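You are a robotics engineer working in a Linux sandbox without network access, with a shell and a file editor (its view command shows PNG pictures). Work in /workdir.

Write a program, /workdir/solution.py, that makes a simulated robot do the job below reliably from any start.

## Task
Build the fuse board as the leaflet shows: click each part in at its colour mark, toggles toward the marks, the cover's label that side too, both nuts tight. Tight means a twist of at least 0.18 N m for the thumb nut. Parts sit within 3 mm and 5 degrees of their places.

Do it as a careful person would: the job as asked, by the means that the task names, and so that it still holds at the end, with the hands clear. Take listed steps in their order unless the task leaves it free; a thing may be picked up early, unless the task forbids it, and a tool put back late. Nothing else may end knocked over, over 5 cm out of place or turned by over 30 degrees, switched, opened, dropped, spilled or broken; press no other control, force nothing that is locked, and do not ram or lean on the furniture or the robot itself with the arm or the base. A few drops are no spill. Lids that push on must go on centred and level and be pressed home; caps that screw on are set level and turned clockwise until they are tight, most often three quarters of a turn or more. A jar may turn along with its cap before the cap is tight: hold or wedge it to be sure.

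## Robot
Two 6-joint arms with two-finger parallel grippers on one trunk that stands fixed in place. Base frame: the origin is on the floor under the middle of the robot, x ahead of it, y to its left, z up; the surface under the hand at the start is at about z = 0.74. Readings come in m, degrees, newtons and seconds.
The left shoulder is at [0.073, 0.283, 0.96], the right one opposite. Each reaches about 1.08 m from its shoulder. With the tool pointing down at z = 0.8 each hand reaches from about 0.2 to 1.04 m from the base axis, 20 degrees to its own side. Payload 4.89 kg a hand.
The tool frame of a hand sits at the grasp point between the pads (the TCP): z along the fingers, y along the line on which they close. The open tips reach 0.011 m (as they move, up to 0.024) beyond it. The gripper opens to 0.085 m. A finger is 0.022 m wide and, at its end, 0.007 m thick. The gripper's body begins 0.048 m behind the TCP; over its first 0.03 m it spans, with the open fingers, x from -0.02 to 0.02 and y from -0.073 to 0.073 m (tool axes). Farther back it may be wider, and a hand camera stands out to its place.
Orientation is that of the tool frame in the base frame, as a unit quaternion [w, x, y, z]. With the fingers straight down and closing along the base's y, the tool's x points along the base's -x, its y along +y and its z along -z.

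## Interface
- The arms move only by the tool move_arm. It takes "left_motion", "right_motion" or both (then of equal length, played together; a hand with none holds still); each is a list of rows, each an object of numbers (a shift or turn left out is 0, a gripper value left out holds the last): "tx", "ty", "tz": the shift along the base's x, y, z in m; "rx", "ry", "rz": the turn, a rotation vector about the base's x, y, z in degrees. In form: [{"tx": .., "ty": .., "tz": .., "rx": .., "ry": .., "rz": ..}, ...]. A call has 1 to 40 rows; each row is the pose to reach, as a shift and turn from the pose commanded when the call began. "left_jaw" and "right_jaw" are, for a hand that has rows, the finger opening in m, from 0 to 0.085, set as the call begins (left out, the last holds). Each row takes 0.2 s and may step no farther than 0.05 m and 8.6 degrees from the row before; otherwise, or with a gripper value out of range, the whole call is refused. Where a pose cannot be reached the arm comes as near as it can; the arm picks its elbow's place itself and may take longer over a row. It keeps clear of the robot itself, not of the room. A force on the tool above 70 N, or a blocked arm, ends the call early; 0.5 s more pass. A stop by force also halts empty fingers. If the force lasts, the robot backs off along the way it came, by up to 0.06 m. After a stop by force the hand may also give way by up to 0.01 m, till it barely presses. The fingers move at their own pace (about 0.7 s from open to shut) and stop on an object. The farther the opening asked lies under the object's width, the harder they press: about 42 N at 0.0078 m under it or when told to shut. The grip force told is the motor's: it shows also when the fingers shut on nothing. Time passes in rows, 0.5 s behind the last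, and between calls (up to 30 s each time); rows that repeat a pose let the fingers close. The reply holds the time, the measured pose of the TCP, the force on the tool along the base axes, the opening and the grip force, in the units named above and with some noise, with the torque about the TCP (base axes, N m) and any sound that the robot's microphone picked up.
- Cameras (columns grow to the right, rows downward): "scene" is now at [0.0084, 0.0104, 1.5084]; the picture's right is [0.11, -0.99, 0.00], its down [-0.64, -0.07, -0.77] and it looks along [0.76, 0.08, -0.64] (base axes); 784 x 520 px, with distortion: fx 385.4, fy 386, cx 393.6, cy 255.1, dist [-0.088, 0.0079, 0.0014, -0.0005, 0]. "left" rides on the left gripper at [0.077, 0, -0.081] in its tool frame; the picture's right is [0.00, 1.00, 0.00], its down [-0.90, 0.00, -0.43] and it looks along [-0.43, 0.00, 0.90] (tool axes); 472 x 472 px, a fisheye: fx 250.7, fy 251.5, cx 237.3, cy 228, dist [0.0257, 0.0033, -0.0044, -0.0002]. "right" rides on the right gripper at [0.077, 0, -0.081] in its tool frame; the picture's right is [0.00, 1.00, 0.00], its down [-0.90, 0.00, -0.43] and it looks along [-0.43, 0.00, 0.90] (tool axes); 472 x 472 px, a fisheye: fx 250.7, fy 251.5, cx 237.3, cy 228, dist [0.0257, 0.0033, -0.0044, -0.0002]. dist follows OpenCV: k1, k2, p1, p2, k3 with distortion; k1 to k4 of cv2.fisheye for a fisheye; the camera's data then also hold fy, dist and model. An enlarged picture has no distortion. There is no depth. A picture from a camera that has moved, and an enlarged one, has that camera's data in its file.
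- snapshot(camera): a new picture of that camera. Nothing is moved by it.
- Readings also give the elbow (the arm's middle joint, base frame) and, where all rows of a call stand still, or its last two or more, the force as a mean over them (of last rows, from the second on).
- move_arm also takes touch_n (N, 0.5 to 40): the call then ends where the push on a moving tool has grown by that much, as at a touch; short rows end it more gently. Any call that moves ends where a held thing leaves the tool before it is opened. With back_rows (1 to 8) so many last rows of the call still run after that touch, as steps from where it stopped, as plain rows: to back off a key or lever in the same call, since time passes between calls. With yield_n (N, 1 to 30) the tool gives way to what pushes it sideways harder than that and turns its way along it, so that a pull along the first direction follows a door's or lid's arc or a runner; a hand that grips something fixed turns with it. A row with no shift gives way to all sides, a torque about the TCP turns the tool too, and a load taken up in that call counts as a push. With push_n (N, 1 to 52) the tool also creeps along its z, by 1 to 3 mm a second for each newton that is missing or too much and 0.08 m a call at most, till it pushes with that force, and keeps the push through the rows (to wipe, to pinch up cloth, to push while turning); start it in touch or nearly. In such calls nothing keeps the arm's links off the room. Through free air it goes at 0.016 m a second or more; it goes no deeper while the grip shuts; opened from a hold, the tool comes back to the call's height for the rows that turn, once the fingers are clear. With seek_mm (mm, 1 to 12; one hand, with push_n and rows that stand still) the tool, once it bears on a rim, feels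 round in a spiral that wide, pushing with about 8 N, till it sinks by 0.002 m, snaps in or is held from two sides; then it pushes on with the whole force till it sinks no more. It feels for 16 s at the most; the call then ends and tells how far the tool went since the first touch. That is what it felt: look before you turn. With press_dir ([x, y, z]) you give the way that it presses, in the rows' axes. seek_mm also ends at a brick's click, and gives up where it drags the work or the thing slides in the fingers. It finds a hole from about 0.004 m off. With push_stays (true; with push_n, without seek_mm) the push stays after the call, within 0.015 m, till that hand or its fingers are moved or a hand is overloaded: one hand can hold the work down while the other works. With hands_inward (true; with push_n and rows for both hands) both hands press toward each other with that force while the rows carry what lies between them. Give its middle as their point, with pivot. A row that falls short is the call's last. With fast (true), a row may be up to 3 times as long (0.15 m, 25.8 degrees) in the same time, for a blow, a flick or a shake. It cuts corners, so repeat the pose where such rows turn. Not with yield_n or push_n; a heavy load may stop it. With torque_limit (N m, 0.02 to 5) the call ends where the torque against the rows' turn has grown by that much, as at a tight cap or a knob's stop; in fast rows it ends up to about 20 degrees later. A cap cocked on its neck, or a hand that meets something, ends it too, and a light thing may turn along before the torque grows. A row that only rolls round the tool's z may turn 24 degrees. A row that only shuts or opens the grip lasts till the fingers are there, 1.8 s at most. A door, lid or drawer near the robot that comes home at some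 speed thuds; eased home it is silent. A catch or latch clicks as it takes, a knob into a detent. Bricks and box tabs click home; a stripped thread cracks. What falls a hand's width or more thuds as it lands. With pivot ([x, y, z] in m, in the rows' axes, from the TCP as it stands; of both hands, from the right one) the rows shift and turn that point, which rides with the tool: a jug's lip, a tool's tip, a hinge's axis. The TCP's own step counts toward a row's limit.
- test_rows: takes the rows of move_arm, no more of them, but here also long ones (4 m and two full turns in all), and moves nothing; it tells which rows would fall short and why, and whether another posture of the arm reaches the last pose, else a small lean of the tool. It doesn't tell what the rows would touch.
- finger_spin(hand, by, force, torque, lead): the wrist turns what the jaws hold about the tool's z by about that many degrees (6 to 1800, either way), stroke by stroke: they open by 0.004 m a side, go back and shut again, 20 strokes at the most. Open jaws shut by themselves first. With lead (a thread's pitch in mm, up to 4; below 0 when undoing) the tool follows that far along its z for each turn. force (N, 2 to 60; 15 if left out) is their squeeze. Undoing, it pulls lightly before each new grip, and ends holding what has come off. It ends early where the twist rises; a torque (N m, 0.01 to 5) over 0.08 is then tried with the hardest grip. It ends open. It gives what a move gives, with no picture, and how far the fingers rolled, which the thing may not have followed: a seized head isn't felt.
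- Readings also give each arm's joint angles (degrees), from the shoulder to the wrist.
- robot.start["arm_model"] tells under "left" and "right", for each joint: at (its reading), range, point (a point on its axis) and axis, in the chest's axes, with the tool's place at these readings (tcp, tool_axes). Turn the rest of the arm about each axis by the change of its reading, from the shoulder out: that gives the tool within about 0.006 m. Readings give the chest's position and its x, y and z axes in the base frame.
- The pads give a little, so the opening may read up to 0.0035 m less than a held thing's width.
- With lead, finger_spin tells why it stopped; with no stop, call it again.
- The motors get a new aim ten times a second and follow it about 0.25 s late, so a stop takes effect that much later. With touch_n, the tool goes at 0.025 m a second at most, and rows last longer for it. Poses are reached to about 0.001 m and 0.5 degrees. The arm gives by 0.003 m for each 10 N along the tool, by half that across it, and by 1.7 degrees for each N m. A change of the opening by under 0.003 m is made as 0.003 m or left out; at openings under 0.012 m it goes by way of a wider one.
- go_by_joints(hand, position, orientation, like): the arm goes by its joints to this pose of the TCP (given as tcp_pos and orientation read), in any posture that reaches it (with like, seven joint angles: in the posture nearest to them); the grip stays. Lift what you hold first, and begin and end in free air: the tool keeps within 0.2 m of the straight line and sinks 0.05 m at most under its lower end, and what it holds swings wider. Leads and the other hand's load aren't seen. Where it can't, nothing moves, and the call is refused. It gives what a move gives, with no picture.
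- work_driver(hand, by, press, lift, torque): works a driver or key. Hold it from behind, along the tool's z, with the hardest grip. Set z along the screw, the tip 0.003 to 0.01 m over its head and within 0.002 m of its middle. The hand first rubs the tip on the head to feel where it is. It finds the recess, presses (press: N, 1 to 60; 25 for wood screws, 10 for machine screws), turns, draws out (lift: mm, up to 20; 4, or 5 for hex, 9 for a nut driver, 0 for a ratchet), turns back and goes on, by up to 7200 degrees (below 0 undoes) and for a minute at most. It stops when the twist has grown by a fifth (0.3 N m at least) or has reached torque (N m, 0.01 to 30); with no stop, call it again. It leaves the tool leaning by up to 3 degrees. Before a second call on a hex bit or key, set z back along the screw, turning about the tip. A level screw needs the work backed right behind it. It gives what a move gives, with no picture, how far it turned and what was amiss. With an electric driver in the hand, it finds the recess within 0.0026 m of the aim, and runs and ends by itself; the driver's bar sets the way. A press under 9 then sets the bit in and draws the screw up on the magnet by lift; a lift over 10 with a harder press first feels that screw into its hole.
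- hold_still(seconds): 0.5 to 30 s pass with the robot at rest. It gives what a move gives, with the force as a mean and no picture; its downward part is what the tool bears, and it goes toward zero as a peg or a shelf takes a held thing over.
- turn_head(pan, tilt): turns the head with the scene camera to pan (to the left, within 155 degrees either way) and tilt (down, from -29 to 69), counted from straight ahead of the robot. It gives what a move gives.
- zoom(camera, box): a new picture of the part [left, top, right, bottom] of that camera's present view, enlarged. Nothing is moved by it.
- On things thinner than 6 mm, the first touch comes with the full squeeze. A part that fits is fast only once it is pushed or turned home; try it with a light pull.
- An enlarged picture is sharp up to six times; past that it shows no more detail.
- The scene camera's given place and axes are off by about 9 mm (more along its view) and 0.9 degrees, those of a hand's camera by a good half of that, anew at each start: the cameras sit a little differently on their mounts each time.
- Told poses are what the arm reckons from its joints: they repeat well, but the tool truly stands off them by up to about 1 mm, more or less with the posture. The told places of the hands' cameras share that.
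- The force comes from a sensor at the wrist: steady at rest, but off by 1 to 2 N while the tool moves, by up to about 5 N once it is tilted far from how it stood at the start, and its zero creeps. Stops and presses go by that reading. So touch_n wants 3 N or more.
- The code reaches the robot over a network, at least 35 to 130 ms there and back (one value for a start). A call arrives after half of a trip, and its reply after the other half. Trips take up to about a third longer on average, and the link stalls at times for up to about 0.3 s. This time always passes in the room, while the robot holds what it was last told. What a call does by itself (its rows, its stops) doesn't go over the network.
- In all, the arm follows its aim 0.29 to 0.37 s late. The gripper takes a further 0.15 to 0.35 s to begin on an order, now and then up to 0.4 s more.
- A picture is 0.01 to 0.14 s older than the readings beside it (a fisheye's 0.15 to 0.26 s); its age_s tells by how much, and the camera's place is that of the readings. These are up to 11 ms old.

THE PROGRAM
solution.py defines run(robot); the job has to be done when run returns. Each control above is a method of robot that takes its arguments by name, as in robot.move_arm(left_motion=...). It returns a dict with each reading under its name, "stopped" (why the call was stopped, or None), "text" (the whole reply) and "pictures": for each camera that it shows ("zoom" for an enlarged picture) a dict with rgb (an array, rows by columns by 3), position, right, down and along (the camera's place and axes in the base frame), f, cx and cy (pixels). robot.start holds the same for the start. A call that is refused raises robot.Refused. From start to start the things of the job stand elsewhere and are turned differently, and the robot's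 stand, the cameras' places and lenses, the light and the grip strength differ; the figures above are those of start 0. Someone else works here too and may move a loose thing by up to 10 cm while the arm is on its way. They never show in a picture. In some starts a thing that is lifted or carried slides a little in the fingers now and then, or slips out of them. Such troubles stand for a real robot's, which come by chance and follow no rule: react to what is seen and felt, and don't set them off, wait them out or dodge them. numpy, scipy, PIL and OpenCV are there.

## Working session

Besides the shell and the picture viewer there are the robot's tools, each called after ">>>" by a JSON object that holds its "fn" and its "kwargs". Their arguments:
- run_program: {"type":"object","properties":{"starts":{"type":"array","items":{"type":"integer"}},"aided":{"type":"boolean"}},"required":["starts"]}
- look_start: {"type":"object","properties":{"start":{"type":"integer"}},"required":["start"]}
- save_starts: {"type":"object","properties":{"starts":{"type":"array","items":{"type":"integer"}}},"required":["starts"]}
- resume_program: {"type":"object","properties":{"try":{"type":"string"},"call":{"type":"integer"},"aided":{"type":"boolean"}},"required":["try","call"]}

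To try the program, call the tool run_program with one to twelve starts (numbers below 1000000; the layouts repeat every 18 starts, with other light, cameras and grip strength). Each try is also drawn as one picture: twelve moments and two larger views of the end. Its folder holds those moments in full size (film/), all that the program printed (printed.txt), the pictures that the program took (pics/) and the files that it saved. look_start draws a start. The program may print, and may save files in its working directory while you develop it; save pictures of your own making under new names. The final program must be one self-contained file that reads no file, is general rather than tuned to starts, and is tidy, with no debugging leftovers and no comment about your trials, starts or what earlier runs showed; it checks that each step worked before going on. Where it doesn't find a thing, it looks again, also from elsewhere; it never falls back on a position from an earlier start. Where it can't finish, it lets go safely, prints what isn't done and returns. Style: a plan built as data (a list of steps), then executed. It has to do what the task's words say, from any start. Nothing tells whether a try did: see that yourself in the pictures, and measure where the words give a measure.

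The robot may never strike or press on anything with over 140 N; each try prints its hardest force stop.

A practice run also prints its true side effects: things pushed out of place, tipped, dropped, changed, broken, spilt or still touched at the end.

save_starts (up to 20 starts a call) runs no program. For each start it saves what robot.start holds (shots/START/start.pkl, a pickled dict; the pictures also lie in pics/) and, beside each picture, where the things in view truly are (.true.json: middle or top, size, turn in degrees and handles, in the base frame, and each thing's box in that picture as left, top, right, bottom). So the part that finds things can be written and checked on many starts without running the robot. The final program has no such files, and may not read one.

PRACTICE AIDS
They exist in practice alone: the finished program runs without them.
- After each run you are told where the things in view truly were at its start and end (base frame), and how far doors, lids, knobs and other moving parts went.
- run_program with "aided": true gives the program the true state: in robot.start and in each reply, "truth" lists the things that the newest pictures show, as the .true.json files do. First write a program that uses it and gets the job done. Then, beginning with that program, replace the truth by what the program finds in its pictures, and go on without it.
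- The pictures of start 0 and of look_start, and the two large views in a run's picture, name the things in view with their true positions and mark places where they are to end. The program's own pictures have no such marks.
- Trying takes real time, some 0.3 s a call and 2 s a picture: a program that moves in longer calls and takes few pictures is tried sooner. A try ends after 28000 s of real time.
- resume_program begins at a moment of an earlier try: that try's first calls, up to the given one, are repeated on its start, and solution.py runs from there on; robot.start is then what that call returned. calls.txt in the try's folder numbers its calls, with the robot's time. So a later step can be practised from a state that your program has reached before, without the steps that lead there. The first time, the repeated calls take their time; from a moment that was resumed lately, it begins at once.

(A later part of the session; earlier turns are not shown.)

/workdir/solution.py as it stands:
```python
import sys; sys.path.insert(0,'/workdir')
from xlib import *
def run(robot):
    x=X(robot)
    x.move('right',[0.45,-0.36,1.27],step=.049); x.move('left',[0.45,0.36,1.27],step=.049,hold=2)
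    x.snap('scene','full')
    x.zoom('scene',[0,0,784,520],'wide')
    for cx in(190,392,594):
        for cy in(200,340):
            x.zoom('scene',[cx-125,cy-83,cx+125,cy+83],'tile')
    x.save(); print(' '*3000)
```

```bash
cd /workdir && ls -la . src runs && cat build.py && cat src/10_geom.py src/20_shape.py src/25_parts.py
```

```text
.:
total 136
drwxr-xr-x  9 agent agent  4096 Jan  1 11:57 .
drwxr-xr-x 22 root  root   4096 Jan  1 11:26 ..
drwxr-xr-x  2 agent agent  4096 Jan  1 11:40 __pycache__
-rw-r--r--  1 agent agent   268 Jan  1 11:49 build.py
-rw-r--r--  1 agent agent 39811 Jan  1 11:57 core.py
-rw-r--r--  1 agent agent  1433 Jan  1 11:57 dbg.py
-rw-r--r--  1 agent agent   364 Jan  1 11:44 m1.pkl
-rw-r--r--  1 agent agent  2749 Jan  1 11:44 m1.py
-rw-r--r--  1 agent agent  1569 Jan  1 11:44 m2.py
-rw-r--r--  1 agent agent   665 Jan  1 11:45 m3.py
-rw-r--r--  1 agent agent  3476 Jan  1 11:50 m4.py
-rw-r--r--  1 agent agent  1861 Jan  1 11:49 m5.py
-rw-r--r--  1 agent agent   992 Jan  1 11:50 m6.py
-rw-r--r--  1 agent agent  1243 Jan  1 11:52 m7.py
-rw-r--r--  1 agent agent  3521 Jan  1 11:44 meas.py
-rw-r--r--  1 agent agent   647 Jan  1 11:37 mosaic.py
drwxr-xr-x  2 agent agent  4096 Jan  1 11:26 pics
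drwxr-xr-x 10 agent agent  4096 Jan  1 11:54 runs
drwxr-xr-x 20 agent agent  4096 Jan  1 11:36 shots
-rw-r--r--  1 agent agent   407 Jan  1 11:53 solution.py
drwxr-xr-x  2 agent agent  4096 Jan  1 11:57 src
drwxr-xr-x  3 agent agent  4096 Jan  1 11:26 start0
-rw-r--r--  1 agent agent  1023 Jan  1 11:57 t1.py
drwxr-xr-x  2 agent agent  4096 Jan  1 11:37 v
-rw-r--r--  1 agent agent  3177 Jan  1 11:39 xlib.py

runs:
total 40
drwxr-xr-x 10 agent agent 4096 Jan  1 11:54 .
drwxr-xr-x  9 agent agent 4096 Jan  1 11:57 ..
drwxr-xr-x  4 agent agent 4096 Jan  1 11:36 002_start0
drwxr-xr-x  4 agent agent 4096 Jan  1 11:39 003_start0
drwxr-xr-x  4 agent agent 4096 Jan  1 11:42 004_start0
drwxr-xr-x  4 agent agent 4096 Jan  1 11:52 005_start0
drwxr-xr-x  4 agent agent 4096 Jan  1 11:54 006_start10
drwxr-xr-x  4 agent agent 4096 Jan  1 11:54 006_start17
drwxr-xr-x  4 agent agent 4096 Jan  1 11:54 006_start3
drwxr-xr-x  4 agent agent 4096 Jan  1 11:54 006_start5

src:
total 64
drwxr-xr-x 2 agent agent  4096 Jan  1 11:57 .
drwxr-xr-x 9 agent agent  4096 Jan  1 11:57 ..
-rw-r--r-- 1 agent agent  4989 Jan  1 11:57 10_geom.py
-rw-r--r-- 1 agent agent  4586 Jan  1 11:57 20_shape.py
-rw-r--r-- 1 agent agent  5669 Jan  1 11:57 25_parts.py
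-rw-r--r-- 1 agent agent 14366 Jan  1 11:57 30_vision.py
-rw-r--r-- 1 agent agent  4230 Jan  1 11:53 40_arm.py
-rw-r--r-- 1 agent agent  5971 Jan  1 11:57 50_survey.py
import glob,sys
src=''.join(open(f).read() for f in sorted(glob.glob('/workdir/src/[0-9]*.py')))
open('/workdir/core.py','w').write(src)
if len(sys.argv)>1:
    open('/workdir/solution.py','w').write(src+''.join('\n\n'+open(f).read() for f in sys.argv[1:] if f!='-'))
import copy
import functools
import itertools
from collections import namedtuple

import cv2
import numpy as np
from scipy.optimize import least_squares
from scipy.spatial.transform import Rotation

MM = 0.001
X, Y, Z = np.eye(3)
HANDS = ("right", "left")


class Setback(Exception):
    """A move did not work out; the step is begun again from a fresh look."""


class GiveUp(Exception):
    """The job cannot be carried on."""


# ---------------------------------------------------------------- poses (4 x 4 matrices, metres)

def pose(position=(0, 0, 0), axes=None):
    T = np.eye(4)
    T[:3, 3] = position
    if axes is not None:
        T[:3, :3] = axes
    return T


def shift(x=0.0, y=0.0, z=0.0):
    return pose((x, y, z))


def turn(axis, degrees):
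    return pose(axes=cv2.Rodrigues(np.radians(degrees) * np.asarray(axis, float))[0])


def twist(v):
    """The pose for a shift v[:3] and a rotation vector v[3:]."""
    return pose(v[:3], cv2.Rodrigues(np.array(v[3:], float))[0])


def inv(T):
    return pose(-T[:3, 3] @ T[:3, :3], T[:3, :3].T)


def apply(T, points):
    return np.asarray(points) @ T[:3, :3].T + T[:3, 3]


def rotvec(T):
    return Rotation.from_matrix(T[:3, :3]).as_rotvec()


def apart(A, B):
    """Distance (m) and angle (degrees) between two poses."""
    return np.linalg.norm(A[:3, 3] - B[:3, 3]), np.degrees(np.linalg.norm(rotvec(inv(A) @ B)))


def between(A, B, share):
    """The pose that share of the straight way from A to B."""
    axes = twist(np.r_[0, 0, 0, share * rotvec(B @ inv(A))])[:3, :3] @ A[:3, :3]
    return pose(A[:3, 3] + share * (B[:3, 3] - A[:3, 3]), axes)


def raised(T, height):
    return shift(z=height) @ T


def heading(v):
    return np.degrees(np.arctan2(v[1], v[0]))


def unit(v):
    return v / np.maximum(np.linalg.norm(v, axis=-1, keepdims=True), 1e-12)


def dots(a, b):
    return np.einsum("...i,...i->...", a, b)


# ---------------------------------------------------------------- sets of boxes

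class Boxes:
    """Boxes by their centres (n, 3), axes (n, 3, 3) and half sizes (n, 3)."""

    def __init__(self, centre, axes, half):
        self.centre, self.axes, self.half = centre, axes, half

    @staticmethod
    def from_mm(spans):
        """From rows of x0, x1, y0, y1, z0, z1 in millimetres."""
        s = np.array([row[:6] for row in spans], float).reshape(-1, 3, 2) * MM
        return Boxes(s.mean(2), np.tile(np.eye(3), (len(s), 1, 1)), abs(s[..., 1] - s[..., 0]) / 2)

    @staticmethod
    def join(sets):
        sets = [Boxes.from_mm([])] + list(sets)
        return Boxes(*(np.concatenate([getattr(s, k) for s in sets]) for k in ("centre", "axes", "half")))

    def __len__(self):
        return len(self.centre)

    def __getitem__(self, which):
        return Boxes(self.centre[which], self.axes[which], self.half[which])

    def at(self, T):
        return Boxes(apply(T, self.centre), T[:3, :3] @ self.axes, self.half)

    def grown(self, by):
        return Boxes(self.centre, self.axes, self.half + by)

    def corners(self):
        signs = np.array(list(itertools.product((-1, 1), repeat=3)))
        return (self.centre[:, None] + (signs * self.half[:, None]) @ self.axes.transpose(0, 2, 1)).reshape(-1, 3)

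    def lowest(self):
        return (self.centre[:, 2] - dots(abs(self.axes[:, 2]), self.half)).min()

    def distances(self, points):
        """(boxes, points): how far each point lies outside each box."""
        local = (points[None] - self.centre[:, None]) @ self.axes
        return np.linalg.norm(np.maximum(abs(local) - self.half[:, None], 0), axis=2)

    def entries(self, eye, rays):
        """(boxes, rays): at which multiple of each ray from the eye it enters each box, or inf."""
        start = np.einsum("nij,ni->nj", self.axes, eye - self.centre)[:, :, None]
        rate = 1 / (self.axes.transpose(0, 2, 1) @ rays.T + 1e-15)
        middle, reach = -start * rate, self.half[:, :, None] * abs(rate)
        near, far = (middle - reach).max(1), (middle + reach).min(1)
        return np.where((near < far) & (near > 0), near, np.inf)

    def gap(self, other, most=0.02):
        """A lower bound, up to `most`, of the distance between two sets (separating axes)."""
        size, other_size = np.linalg.norm(self.half, axis=1), np.linalg.norm(other.half, axis=1)
        i, j = np.nonzero(np.linalg.norm(self.centre[:, None] - other.centre, axis=2)
                          < size[:, None] + other_size + most)
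        if not len(i):
            return most
        a, b = self.axes[i].transpose(0, 2, 1), other.axes[j].transpose(0, 2, 1)
        ways = np.concatenate([a, b, unit(np.cross(a[:, :, None], b[:, None]).reshape(-1, 9, 3))], 1)
        reach = (dots(abs(ways @ self.axes[i]), self.half[i, None])
                 + dots(abs(ways @ other.axes[j]), other.half[j, None]))
        gaps = abs(dots(ways, (self.centre[i] - other.centre[j])[:, None])) - reach
        return min(most, np.where(reach > 1e-9, gaps, -1).max(1).min())


# ---------------------------------------------------------------- shapes

COLOURS = TABLE, WHITE, BLACK, RED, ORANGE, YELLOW, GREEN, BLUE, GREY, HIDDEN = range(10)

# How well a colour that is seen (column) bears out the colour that is expected (row).
LIKENESS = np.full((len(COLOURS), len(COLOURS)), -0.6, np.float32)
LIKENESS[:, TABLE] = -1
LIKENESS[:, BLACK] = -0.3
LIKENESS[np.diag_indices(len(COLOURS))] = 1
LIKENESS[GREY, [WHITE, BLACK]] = 0.6
LIKENESS[[WHITE, BLACK], GREY] = 0.4
LIKENESS[[RED, ORANGE, ORANGE, YELLOW], [ORANGE, RED, YELLOW, ORANGE]] = 0.1
LIKENESS[:, HIDDEN] = 0

# Points along the edges of a shape. `faces` holds the normals of the two faces that meet there and
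# `depths` how far these faces reach. At a `flat` edge the colour changes on the first face, and the
# second normal points away from `colour`.
Edges = namedtuple("Edges", "point way faces depths flat colour")


class Shape:
    """A thing made of coloured boxes, with rectangles and circles on its level faces (all in mm).

    boxes: x0, x1, y0, y1, z0, z1, colour; prints: x0, x1, y0, y1, z, colour;
    circles: x, y, z, radius, facing (+1 up, -1 down), colour. Of the boxes, only the first `sharp`
    have edges that are worth looking for.
    """

    def __init__(self, boxes, prints=(), circles=(), sharp=None, rounding=0.6, spacing=2.5):
        self.solid = Boxes.from_mm(boxes)
        films = [(*p[:4], p[4], p[4] + 0.05, p[5]) for p in prints]
        self.painted = Boxes.from_mm(list(boxes) + films)
        self.colours = np.array([b[6] for b in list(boxes) + films])
        self.rounding, self.spacing = rounding * MM, spacing * MM
        corners = self.solid.corners()
        self.middle = (corners.min(0) + corners.max(0)) / 2
        self.radius = np.linalg.norm(corners - self.middle, axis=1).max()
        rows = [row for k in range(len(boxes))[:sharp] for row in self._box_edges(k)]
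        rows += [row for p in prints for row in self._print_edges(*p)]
        rows += [row for c in circles for row in self._circle_edges(*c)]
        self.edges = Edges(*(np.array(column) for column in zip(*rows)))

    def _along(self, half):
        count = int(np.clip(round(2 * half / self.spacing), 2, 24))
        return (2 * (np.arange(count) + 0.5) / count - 1) * (half - min(0.8 * MM, 0.3 * half))

    def _colour_at(self, point):
        inside = np.nonzero(self.solid.distances(point[None])[:, 0] == 0)[0]
        return self.colours[inside[0]] if len(inside) else None

    def _box_edges(self, k):
        centre, half, colour = self.solid.centre[k], self.solid.half[k], self.colours[k]
        for a, b, c in ((0, 1, 2), (1, 2, 0), (2, 0, 1)):
            for sign_b, sign_c in itertools.product((-1, 1), repeat=2):
                way, n, m = np.eye(3)[a], sign_b * np.eye(3)[b], sign_c * np.eye(3)[c]
                for t in self._along(half[a]):
                    point = centre + t * way + half[b] * n + half[c] * m
                    over_n, over_m = (self._colour_at(point + 0.3 * MM * d) for d in (n - m, m - n))
                    if over_n is None and over_m is None:
                        yield point, way, (n, m), (2 * half[c], 2 * half[b]), False, colour
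                    elif over_n is None and over_m != colour:
                        yield point, way, (n, m), (2 * half[c], 0), True, colour
                    elif over_m is None and over_n != colour:
                        yield point, way, (m, n), (2 * half[b], 0), True, colour

    def _print_edges(self, x0, x1, y0, y1, z, colour):
        centre, half = np.array([x0 + x1, y0 + y1, 2 * z]) * MM / 2, np.array([x1 - x0, y1 - y0]) * MM / 2
        for (a, b), sign in itertools.product(((0, 1), (1, 0)), (-1, 1)):
            way, out = np.eye(3)[a], sign * np.eye(3)[b]
            for t in self._along(half[a]):
                yield centre + t * way + half[b] * out, way, (Z, out), (2 * half[b], 0), True, colour

    @staticmethod
    def _circle_edges(x, y, z, radius, facing, colour):
        for angle in np.linspace(0, 2 * np.pi, 24, endpoint=False):
            out = np.array([np.cos(angle), np.sin(angle), 0])
            yield ((np.array([x, y, z]) + radius * out) * MM, np.cross(Z, out), (facing * Z, out),
                   (radius * MM, 0), True, colour)

    def colours_seen(self, T, eye, rays):
        """The colour that each ray from the eye meets on the thing at T (or -1), and at which multiple."""
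        entries = self.painted.at(T).entries(eye, rays)
        return np.where(np.isfinite(entries.min(0)), self.colours[entries.argmin(0)], -1), entries.min(0)


# ---------------------------------------------------------------- the board and its parts
# Board frame: origin on the table under the rail's middle, x along the rail, the marks toward -y, z up.
# A part's frame has its origin under its middle, and the board's axes once it is in place.

FLOOR, RAIL_TOP, NOTCH, POCKET_Y, STUD_X, POST_TOP, STUD_TOP, COVER_TOP = 4, 14, 5, 63, 127, 55, 70, 43
POCKET_MARKS = [(-76, BLUE), (0, BLUE), (76, GREEN)]
RAIL_MARKS = [(-72, 34, RED), (-36, 34, BLUE), (-9, 16, YELLOW), (9, 16, BLACK), (27, 16, BLACK),
              (45, 16, YELLOW), (63, 16, GREEN), (81, 16, GREEN)]
STOP_MARKS = (-95.2, 95.2)


def board_shape():
    rim = [(-145, 145, y, y + 3, FLOOR, 13.7, WHITE) for y in (-85, 82)]
    rim += [(x, x + 3, -82, 82, FLOOR, 13.7, WHITE) for x in (-145, 142)]
    plate = [(-145, 145, -85, 85, 0, FLOOR, WHITE)]
    rail = [(-108, 108, -17.4, 17.4, FLOOR, RAIL_TOP, GREY)]
    holder = [(-110, 110, POCKET_Y + y, POCKET_Y + y + 4.4, FLOOR, 10.5, GREY) for y in (-12, 7.6)]
    holder += [(x0, x1, POCKET_Y - 7.6, POCKET_Y + 7.6, FLOOR, 10.5, GREY)
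               for x0, x1 in ((-110, -104.6), (-47.4, -28.6), (28.6, 47.4), (104.6, 110))]
    posts = [(x - r, x + r, -r, r, z0, z1, WHITE) for x in (-STUD_X, STUD_X)
             for r, z0, z1 in ((7, FLOOR, POST_TOP), (3, POST_TOP, STUD_TOP))]
    marks = [(x - w / 2, x + w / 2, -58, -44, FLOOR, colour) for x, w, colour in RAIL_MARKS]
    marks += [(x - 4, x + 4, -42, -28, FLOOR, ORANGE) for x in STOP_MARKS]
    marks += [(x - 20, x + 20, POCKET_Y - 5, POCKET_Y + 5, FLOOR, colour) for x, colour in POCKET_MARKS]
    slots = [(x - 6, x + 6, -2.6, 2.6, RAIL_TOP, GREY) for x in range(-90, 91, 20)]
    return Shape(rim + plate + rail + holder + posts, marks + slots, sharp=4, rounding=0.3, spacing=4)


def rail_part(width, length, height, colour):
    w, n = width / 2, length / 2
    return [(-w, w, -n, n, NOTCH, height, colour),
            (-w, w, -n, -17.9, 0, NOTCH, colour), (-w, w, 17.9, n, 0, NOTCH, colour)]


def breaker_shape(width, colour):
    w = width / 2
    nose = (-w, w, -22.45, 22.45, 43.6, 62, colour)
    toggle = (3 - w, w - 3, -14.8, -7.2, 62, 69.7, GREY if colour == BLACK else BLACK)
    return Shape(rail_part(width, 80, 43.6, WHITE) + [nose, toggle], [(1 - w, w - 1, 6, 20, 62, WHITE)])


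def bar_shape(colour):
    return Shape([(-28, 28, -7, 7, 0, 20, colour), (-25, 25, -4.5, 4.5, 20, 26.8, YELLOW)], spacing=2)


def cover_shape():
    plate = [(-145, 145, y0, y1, 0, COVER_TOP, WHITE) for y0, y1 in ((-85, -23), (23, 85))]
    plate += [(x0, x1, -23, 23, 0, COVER_TOP, WHITE) for x0, x1 in ((-145, -90.5), (90.5, 145))]
    ribs = [(-88, 88, y, y + 6.5, COVER_TOP, 58, GREY) for y in (-36.75, 30.25)]
    holes = [(x, 0, COVER_TOP, 4, 1, BLACK) for x in (-STUD_X, STUD_X)]
    return Shape(plate + ribs, [(-92, 92, -66, -48, COVER_TOP, YELLOW)], holes, rounding=0.4, spacing=5)


def nut_shape():
    body = [(-a, a, -b, b, 0, 16, BLACK) for a, b in ((12, 4), (4, 12), (9, 9))]
    circles = [(0, 0, z, r, facing, colour) for z, facing in ((16, 1), (0, -1))
               for r, colour in ((12.5, BLACK), (5, YELLOW), (3.3, BLACK))]
    return Shape(body, circles=circles, sharp=0)


BOARD = board_shape()

# Two opposite faces to grip: the axis across them, their distance, and their spans along the other two axes (mm).
Zone = namedtuple("Zone", "axis width spans")


class Kind:
    """A kind of part: its shape, telling colour, the ways it can lie (by what points up) and its grip zones.

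    `alike` are turns that leave it the same; `nearly` is a turn that is easily mistaken for none.
    """

    def __init__(self, name, shape, colour, ups, zones, alike=(0,), nearly=False):
        self.name, self.shape, self.colour, self.zones = name, shape, colour, tuple(zones)
        self.alike = [turn(Z, angle) for angle in alike]
        self.nearly = [turn(Z, 180)] if nearly else []
        self.rests = [self._rest(np.array(up)) for up in ups]

    def _rest(self, up):
        T = turn(X, 90 - 90 * up[2]) if up[2] else turn(np.cross(up, Z), 90)
        return shift(*-apply(T, self.shape.middle)[:2], -self.shape.solid.at(T).lowest()) @ T


def breaker_kind(name, width, colour):
    across = (-width / 2, width / 2)
    zones = [Zone(1, 44.9, (across, (43.6, 62))), Zone(2, 57, (across, (-17.9, 17.9))), Zone(0, width, ((-40, 40), (5, 43.6)))]
    return Kind(name, breaker_shape(width, colour), colour, [Z, X, -X, Y, -Y], zones, nearly=True)


def bar_kind(name, colour):
    zones = [Zone(0, 56, ((-7, 7), (0, 20))), Zone(1, 14, ((-28, 28), (0, 20))), Zone(2, 27.5, ((-25, 25), (-4.5, 4.5)))]
    return Kind(name, bar_shape(colour), colour, [Z, Y, X, -Z], zones, (0, 180))


MAIN_SWITCH, TRIP_SWITCH = breaker_kind("main switch", 35.4, RED), breaker_kind("trip switch", 35.4, BLUE)
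YELLOW_BREAKER, BLACK_BREAKER, GREEN_BREAKER = (
    breaker_kind(name + " breaker", 17.4, colour) for name, colour in (("yellow", YELLOW), ("black", BLACK), ("green", GREEN)))
NEUTRAL_BAR, EARTH_BAR = bar_kind("neutral bar", BLUE), bar_kind("earth bar", GREEN)
END_STOP = Kind("end stop", Shape(rail_part(9.4, 50, 30.9, ORANGE), spacing=2), ORANGE, [Z, X, Y, -Z],
                [Zone(1, 50, ((-4.7, 4.7), (0, 31))), Zone(0, 9.4, ((-25, 25), (5, 31))), Zone(2, 26, ((-4.7, 4.7), (-17.9, 17.9)))], (0, 180))
COVER = Kind("cover", cover_shape(), YELLOW, [Z], [Zone(1, 73.5, ((-25, 25), (COVER_TOP, 58)))])
NUT = Kind("thumb nut", nut_shape(), BLACK, [Z, X], [Zone(1, 25, ((-6, 6), (0, 16)))], range(0, 360, 30))
KINDS = [COVER, MAIN_SWITCH, TRIP_SWITCH, YELLOW_BREAKER, GREEN_BREAKER, BLACK_BREAKER, NEUTRAL_BAR, EARTH_BAR, END_STOP, NUT]
```

```bash
cd /workdir && cat src/30_vision.py src/40_arm.py
```

```text
# ---------------------------------------------------------------- pictures

def colour_labels(rgb):
    """One of COLOURS for each pixel of a picture that is scaled so that lit white is 1."""
    hue, saturation, value = cv2.split(cv2.cvtColor(np.ascontiguousarray(rgb, np.float32), cv2.COLOR_RGB2HSV))
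    labels = np.where(value > 0.3, WHITE, GREY).astype(np.uint8)
    cool = (hue > 185) & (hue < 255)
    labels[cool & (saturation > 0.16)] = TABLE
    labels[(value < 0.1) | ((value < 0.24) & (labels != TABLE))] = BLACK
    strong = (saturation > 0.45) & (saturation * value > 0.09)
    for low, high, colour in ((0, 11, RED), (335, 360, RED), (11, 34, ORANGE), (34, 70, YELLOW), (80, 175, GREEN)):
        labels[strong & (hue >= low) & (hue <= high)] = colour
    labels[cool & (saturation > 0.62) & (saturation * value > 0.12)] = BLUE
    return labels


class Camera:
    """What is learnt of a camera: how it truly sits on its mount, and how it renders white."""

    def __init__(self):
        self.mount = np.eye(4)
        self.white = None


class View:
    """An enlarged (pinhole) picture. `blinds` are boxes known to hide what lies behind them."""

    def __init__(self, picture, camera, blinds=None):
        self.rgb = cv2.GaussianBlur(np.asarray(picture["rgb"], np.float32), (0, 0), 0.8)
        self.told, self.camera = told_camera_pose(picture), camera
        self.f, self.centre = picture["f"], np.array([picture["cx"], picture["cy"]]) - 0.4
        self.size = np.array(self.rgb.shape[1::-1])
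        self.blinds = Boxes.join([]) if blinds is None else blinds

    def behind(self, boxes):
        """The same view with more blinds."""
        view = copy.copy(self)
        view.blinds = Boxes.join([self.blinds, boxes])
        return view

    @property
    def T(self):
        return self.told @ self.camera.mount

    @property
    def eye(self):
        return self.T[:3, 3]

    def project(self, points):
        local = apply(inv(self.T), points)
        return self.centre + self.f * local[..., :2] / np.maximum(local[..., 2:], 1e-4)

    def shows(self, points, border=1.0):
        """Which points (n, 3) lie in the picture and before the blinds."""
        pixels = self.project(points)
        shown = ((pixels >= border) & (pixels <= self.size - 1 - border)).all(1)
        if len(self.blinds) and shown.any():
            shown[shown] = self.blinds.entries(self.eye, points[shown] - self.eye).min(0) > 1
        return shown

    def sample(self, pixels):
        """Colours at a grid (n, m, 2) of pixels, scaled so that lit white is 1."""
        pixels = pixels.astype(np.float32)
        rgb = cv2.remap(self.rgb, pixels[..., 0], pixels[..., 1], cv2.INTER_LINEAR, borderMode=cv2.BORDER_REPLICATE)
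        return rgb / self.camera.white


def told_camera_pose(picture):
    u, _, vt = np.linalg.svd(np.array([picture[k] for k in ("right", "down", "along")], float).T)
    return pose(picture["position"], u @ vt)


# ---------------------------------------------------------------- fitting a shape to the edges in pictures

# Edge points (in the thing's frame), the pixels where they were found, the picture's normals there,
# their weights (per pixel of miss, in metres) and how many points were looked for.
Matches = namedtuple("Matches", "view point pixel normal weight index sought")


def match_edges(shape, T, view, span):
    """Look for the visible edges of the thing at T, up to `span` metres to either side."""
    e, eye = shape.edges, apply(inv(T), view.eye)
    distance = np.linalg.norm(eye - e.point, axis=1)
    sight = (eye - e.point) / distance[:, None]
    facing = dots(e.faces, sight[:, None])
    scale = view.f / apply(inv(view.T) @ T, shape.middle)[2]
    reach = float(np.clip(span * scale, 2, 30))
    wide = (facing * e.depths * scale > 1.2 * reach + 1) & (facing > 0.1)
    crease = ~e.flat & (facing > 0).all(1)
    usable = np.where(e.flat, facing[:, 0] > 0.25, wide.any(1)) & (abs(dots(e.way, sight)) < 0.95)

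    # A rounded edge shows its outline a little inside the corner.
    corner = e.faces.sum(1)
    side = unit(np.cross(e.way, sight))
    out = np.where((e.flat | (facing[:, 0] > facing[:, 1]))[:, None], e.faces[:, 1], e.faces[:, 0])
    side *= np.sign(dots(side, out))[:, None]
    bulge = np.where((crease & wide.all(1))[:, None], unit(corner), side)
    point = e.point + np.where(e.flat[:, None], 0, shape.rounding * (bulge - corner))

    k = np.nonzero(usable)[0]
    probe = e.point[k] + 0.3 * MM * np.where(e.flat[k, None], e.faces[k, 0], corner[k])
    k = k[shape.solid.entries(eye, probe - eye).min(0) > 1]
    k = k[view.shows(apply(T, point[k]), reach + 3)]
    if not len(k):
        return Matches(view, point[k], np.zeros((0, 2)), np.zeros((0, 2)), np.zeros(0), k, k)
    pixel = view.project(apply(T, point[k]))
    along = unit(view.project(apply(T, point[k] + MM * e.way[k])) - pixel)
    normal = along[:, ::-1] * (-1, 1)
    normal *= np.sign(dots(normal, view.project(apply(T, point[k] + MM * side[k])) - pixel))[:, None]

    steps = np.arange(-reach - 3, reach + 3.01, 0.5)
    line = pixel[:, None] + steps[:, None] * normal[:, None]
    rgb = sum(view.sample(line + o * along[:, None]) for o in (-1.5, 0, 1.5)) / 3
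    slope = np.linalg.norm(rgb[:, 7:-5] - rgb[:, 5:-7], axis=2)
    steps = steps[6:-6]
    inside = LIKENESS[e.colour[k, None], colour_labels(rgb)[:, :-12]] > 0
    score = slope * np.where(inside, 1, 0.3) * np.exp(-0.5 * (steps / reach) ** 2)
    score[:, 1:-1] *= (slope[:, 1:-1] >= slope[:, :-2]) & (slope[:, 1:-1] >= slope[:, 2:])
    best = score[:, 1:-1].argmax(1) + 1
    rows = np.arange(len(k))
    near = np.clip(best[:, None] + np.arange(-3, 4), 0, len(steps) - 1)
    peak = np.maximum(slope[rows[:, None], near] - 0.6 * slope[rows, best][:, None], 0) + 1e-9
    pixel = pixel + normal * ((peak * steps[near]).sum(1) / peak.sum(1))[:, None]
    weight = np.where(crease & wide.all(1), 0.5, 1)[k] / scale
    found = score[rows, best] > 0.015
    return Matches(view, point[k][found], pixel[found], normal[found], weight[found], k[found], k)


def misses(m, T):
    """How far (m) the matched edge points of the thing at T lie from where they were found."""
    return dots(m.view.project(apply(T, m.point)) - m.pixel, m.normal) * m.weight


# How far a thing may lie off a guess: shifts (m) and turns (radians) along three axes.
ON_TABLE = np.array([0.01, 0.01, 0.0005, 0.004, 0.004, 0.2])
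IN_FINGERS = np.array([0.005, 0.0006, 0.005, 0.01, 0.15, 0.01])
ANYHOW = np.array([0.01, 0.01, 0.01, 0.2, 0.2, 0.2])
EDGE_NOISE = 0.0005

Fit = namedtuple("Fit", "T support count")


def fit(shape, guess, views, spans, loose, axes=None):
    """Refine a pose on the edges in the views, searching over ever smaller spans (mm).

    `support` is the share of the `count` visible edge points that were found where they belong.
    """
    pivot, x, T = pose(apply(guess, shape.middle), axes), np.zeros(6), guess
    for span in spans:
        found = [match_edges(shape, T, view, span * MM) for view in views]
        for _ in range(4):
            miss = np.concatenate([misses(m, T) for m in found])
            slopes = np.concatenate([miss_slopes(m, T, pivot) for m in found])
            weight = 1 / (1 + (miss / (0.3 * span * MM)) ** 2) / EDGE_NOISE ** 2
            x = x - np.linalg.solve(slopes.T * weight @ slopes + np.diag(loose ** -2),
                                    slopes.T @ (weight * miss) + x / loose ** 2)
            T = pivot @ twist(x) @ inv(pivot) @ guess
    near = sum((abs(misses(m, T)) < np.maximum(0.8 * m.weight, 0.3 * MM)).sum() for m in found)
    count = sum(len(m.sought) for m in found)
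    return Fit(T, near / max(count, 1), count)


def miss_slopes(m, T, pivot):
    """How the misses change with shifts along, and turns about, the axes of `pivot`."""
    points, camera = apply(T, m.point), m.view.T
    local = apply(inv(camera), points)
    across = np.c_[m.normal, -dots(m.normal, local[:, :2]) / local[:, 2]] * (m.view.f * m.weight / local[:, 2])[:, None]
    across = across @ camera[:3, :3].T
    return np.c_[across @ pivot[:3, :3], np.cross(points - pivot[:3, 3], across) @ pivot[:3, :3]]


def calibrate(shape, guess, views, spans, loose):
    """Refine the pose of a thing together with the mount of the one camera that took the views."""
    camera, x, T = views[0].camera, np.zeros(12), guess
    spread = np.r_[loose, [0.006] * 3, [0.012] * 3]
    start = np.r_[camera.mount[:3, 3], rotvec(camera.mount)]
    x[6:] = start / spread[6:]

    def settle(x):
        camera.mount = twist(x[6:] * spread[6:])
        return guess @ twist(x[:6] * spread[:6])

    def residuals(x):
        T = settle(x)
        miss, scale = np.concatenate([misses(m, T) for m in found]), 0.3 * span * MM
        return np.r_[np.sign(miss) * np.sqrt(np.log1p((miss / scale) ** 2)) * scale / EDGE_NOISE, x]

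    for span in spans:
        found = [match_edges(shape, T, view, span * MM) for view in views]
        x = least_squares(residuals, x, max_nfev=8).x
        T = settle(x)
    return fit(shape, T, views, spans[-1:], loose)


# ---------------------------------------------------------------- finding a shape by its colours

def sight_grid(view, centre, radius, count):
    """Rays from the eye through a square grid round `centre`, and the labels seen along them."""
    ahead = unit(centre - view.eye)
    side = unit(np.cross(ahead, view.T[:3, 1]))
    steps = np.linspace(-radius, radius, count)
    points = centre + steps[:, None, None] * np.cross(ahead, side) + steps[None, :, None] * side
    pixels = view.project(points)
    labels = colour_labels(view.sample(pixels))
    labels[((pixels < 0) | (pixels > view.size - 1)).any(2)] = HIDDEN
    return (points - view.eye).reshape(-1, 3), labels


def colour_match(shape, poses, view):
    """For each of some poses near each other: how well the colours agree (-1 to 1), and the share in sight."""
    rays, labels = sight_grid(view, apply(poses[0], shape.middle), 1.15 * shape.radius, 90)
    blind = view.blinds.entries(view.eye, rays).min(0, initial=np.inf)
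    results = []
    for T in poses:
        expected, depth = shape.colours_seen(T, view.eye, rays)
        shown = (expected >= 0) & (depth < blind) & (labels.ravel() != HIDDEN)
        results.append((LIKENESS[expected[shown], labels.ravel()[shown]].sum() / max(shown.sum(), 1),
                        shown.sum() / max((expected >= 0).sum(), 1)))
    return np.array(results)


Spot = namedtuple("Spot", "worth match T")


def spot(shape, stances, view, place, margin):
    """Find the thing within `margin` of a place on a level surface, in one of some stances.

    A stance is a pose with the thing's middle over the origin. `worth` is the area (m2) that it explains.
    """
    cell = shape.radius / 17
    half, extra = 20, int(np.ceil(margin / cell))
    centre = place + Z * np.mean([apply(T, shape.middle)[2] for T in stances])
    rays, labels = sight_grid(view, centre, (half + extra) * cell, 2 * (half + extra) + 1)
    if len(view.blinds):
        labels[(view.blinds.entries(view.eye, rays).min(0) < 1).reshape(labels.shape)] = HIDDEN
    rays = rays.reshape(*labels.shape, 3)
    inner = rays[extra:len(rays) - extra, extra:len(rays) - extra].reshape(-1, 3)
    evidence = {c: LIKENESS[c][labels] for c in set(shape.colours)}
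    own = np.isin(labels, list(evidence)).astype(np.float32)
    best = Spot(-np.inf, -1, None)
    for stance in stances:
        middle = apply(stance, shape.middle)
        T = shift(*(centre - middle)) @ stance
        expected = shape.colours_seen(T, view.eye, inner)[0].reshape(2 * half + 1, -1)
        body = (expected >= 0).astype(np.float32)
        score = sum(cv2.matchTemplate(e, (expected == c).astype(np.float32), cv2.TM_CCORR) for c, e in evidence.items())
        score -= 0.3 * cv2.matchTemplate(own, cv2.dilate(body, np.ones((5, 5))) - body, cv2.TM_CCORR)
        row, column = np.unravel_index(score.argmax(), score.shape)
        if score[row, column] * cell ** 2 > best.worth:
            ray = rays[row + half, column + half]
            found = view.eye + ray * (place[2] + middle[2] - view.eye[2]) / ray[2]
            best = Spot(score[row, column] * cell ** 2, score[row, column] / body.sum(), shift(*(found - middle)) @ stance)
    return best


def turned_about(rests, step):
    return [turn(Z, angle) @ rest for rest in rests for angle in np.arange(0, 360, step)]


def stance_of(shape, T, height):
    """The pose T brought over the origin, from a surface at that height."""
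    return shift(*-(apply(T, shape.middle) * (1, 1, 0) + height * Z)) @ T


def spot_closely(shape, rests, view, place, margin):
    """As `spot`, in any turn about the upright: first roughly, then finely."""
    rough = spot(shape, turned_about(rests, 15), view, place, margin)
    stance = stance_of(shape, rough.T, place[2])
    place = np.r_[apply(rough.T, shape.middle)[:2], place[2]]
    return spot(shape, [turn(Z, a) @ stance for a in range(-9, 10, 3)], view, place, 0.2 * shape.radius)


class Plan:
    """A view redrawn as seen from above, for things that lie at the height z."""

    def __init__(self, view, low, high, z, cell):
        xs, ys = (np.arange(low[k], high[k], cell) for k in (0, 1))
        self.points = np.stack(np.broadcast_arrays(xs[:, None], ys[None], z), 2)
        self.cell, pixels = cell, view.project(self.points)
        self.labels = colour_labels(view.sample(pixels))
        self.labels[((pixels < 0) | (pixels > view.size - 1)).any(2)] = HIDDEN
        for k in range(len(view.blinds)):
            corners = view.blinds[k:k + 1].corners()
            corners[:, 2] = np.minimum(corners[:, 2], view.eye[2] - 0.02)
            shadow = view.eye + (corners - view.eye) * ((z - view.eye[2]) / (corners[:, 2:] - view.eye[2]))
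            hull = cv2.convexHull(np.int32((shadow[:, 1::-1] - (low[1], low[0])) / cell))
            cv2.fillConvexPoly(self.labels, hull, HIDDEN)

    def blobs(self, colour, least):
        """The points of each patch of that colour with at least that area (m2), the largest first."""
        count, index, stats, _ = cv2.connectedComponentsWithStats((self.labels == colour).astype(np.uint8))
        areas = stats[:, cv2.CC_STAT_AREA] * self.cell ** 2
        return [self.points[index == k] for k in np.argsort(-areas) if k > 0 and areas[k] > least]


# ---------------------------------------------------------------- the arms

DOWN = pose(axes=np.diag([-1.0, 1.0, -1.0]))
HAND_CAMERA = pose((0.077, 0, -0.081), np.array([(0, 1, 0), (-0.9024, 0, -0.4308), (-0.4308, 0, 0.9024)]).T)
WIDEST = 0.085


def tip_reach(opening):
    """How far the finger tips reach beyond the TCP: the fingers swing on links."""
    return np.sqrt(0.05715 ** 2 - (opening / 2 - 0.005) ** 2) - 0.0328


def gripper_boxes(opening):
    """The gripper in its tool frame; the first two boxes are the pads."""
    g, tip = opening / 2 / MM, tip_reach(opening) / MM
    finger = [(11, g, g + 7, tip - 37.5, tip), (7, g + 7, g + 13.5, tip - 37.5, tip - 6),
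              (15, g, g + 31, tip - 60, tip - 37.5), (19.5, g / 2, g + 12, -84, tip - 55),
              (14, g + 12, max(g + 33, 66), -93, tip - 55)]
    spans = [(-x, x, s * y0, s * y1, z0, z1) for x, y0, y1, z0, z1 in finger for s in (-1, 1)]
    return Boxes.from_mm(spans + [(-20, 20, -42, 42, -100, -48), (-38, 38, -38, 38, -190, -100),
                                  (-53, -28, -19, 19, -118, -81), (35, 97, -17, 17, -125, -75)])


class Arm:
    """Kinematics of one arm, elbow up. Joints: pan, shoulder, elbow and the three of the wrist."""

    def __init__(self, model, chest):
        point, axis = np.array(model["point"]), np.array(model["axis"])
        self.side = np.sign(axis[0][2])
        self.base = point[0] + chest
        self.upper, self.fore = (np.linalg.norm(np.cross(point[b] - point[a], axis[1])) for a, b in ((1, 3), (3, 4)))
        self.aside = (point[5] - point[0]) @ axis[1]
        self.wrist = abs((point[6] - point[5]) @ axis[5])
        self.tool = abs((np.array(model["tcp"]) - point[5]) @ axis[6])
        self.limits = np.delete(np.array(model["range"]), 2, 0) + (2, -2)
        self.limits[2, 0] = 14          # short of a straight elbow
        self.limits[4] = 25, 155        # and of the wrist's dead points

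    def _frames(self, q):
        pan = shift(*self.base) @ turn(Z, self.side * q[0])
        upper = pan @ turn(Y, q[1])
        fore = upper @ shift(z=self.upper) @ turn(Y, q[2])
        wrist = fore @ shift(z=self.fore) @ turn(Y, -q[3])
        tool = (wrist @ shift(self.wrist, self.aside) @ turn(X, -self.side * (q[4] - 90))
                @ turn(Z, -self.side * q[5]) @ DOWN @ shift(z=self.tool))
        return upper, fore, wrist, tool

    def tool_pose(self, q):
        return self._frames(q)[3]

    def joints(self, T):
        """The joint angles that put the tool at T, or None."""
        x, y, z = T[:3, 3] - self.tool * T[:3, 2] - self.base
        if np.hypot(x, y) < abs(self.aside) + 0.1:
            return None
        pan = np.arctan2(y, x) - np.arcsin(self.aside / np.hypot(x, y))
        M = (turn(Z, -np.degrees(pan)) @ T @ DOWN)[:3, :3]
        pitch, lean, roll = np.arctan2(M[0, 2], M[2, 2]), np.arcsin(np.clip(-M[1, 2], -1, 1)), np.arctan2(M[1, 0], M[1, 1])
        out = x * np.cos(pan) + y * np.sin(pan) - self.wrist * np.cos(pitch)
        up = z + self.wrist * np.sin(pitch)
        cosine = (out ** 2 + up ** 2 - self.upper ** 2 - self.fore ** 2) / (2 * self.upper * self.fore)
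        if abs(cosine) > 1:
            return None
        elbow = np.arccos(cosine)
        shoulder = np.arctan2(out, up) - np.arctan2(self.fore * np.sin(elbow), self.upper + self.fore * cosine)
        q = np.degrees([self.side * pan, shoulder, elbow, shoulder + elbow - pitch,
                        np.pi / 2 - self.side * lean, -self.side * roll])
        return q if ((q > self.limits[:, 0]) & (q < self.limits[:, 1])).all() else None

    def links(self, q):
        """Boxes round the arm's links, from the wrist inward."""
        upper, fore, wrist, tool = self._frames(q)
        s, aside = self.side, self.aside / MM
        return Boxes.join([
            Boxes.from_mm([(-40, 40, -40, 40, -self.tool / MM - 58, -190)]).at(tool),
            Boxes.from_mm([(-58, self.wrist / MM, aside - 40, aside + 40, -40, 40),
                           (-42, 42, -50 * s, aside, -42, 42)]).at(wrist),
            Boxes.from_mm([(-45, 45, -38 * s, 52 * s, 0, self.fore / MM)]).at(fore),
            Boxes.from_mm([(-60, 60, 0, 210 * s, -60, self.upper / MM + 60)]).at(upper)])
```

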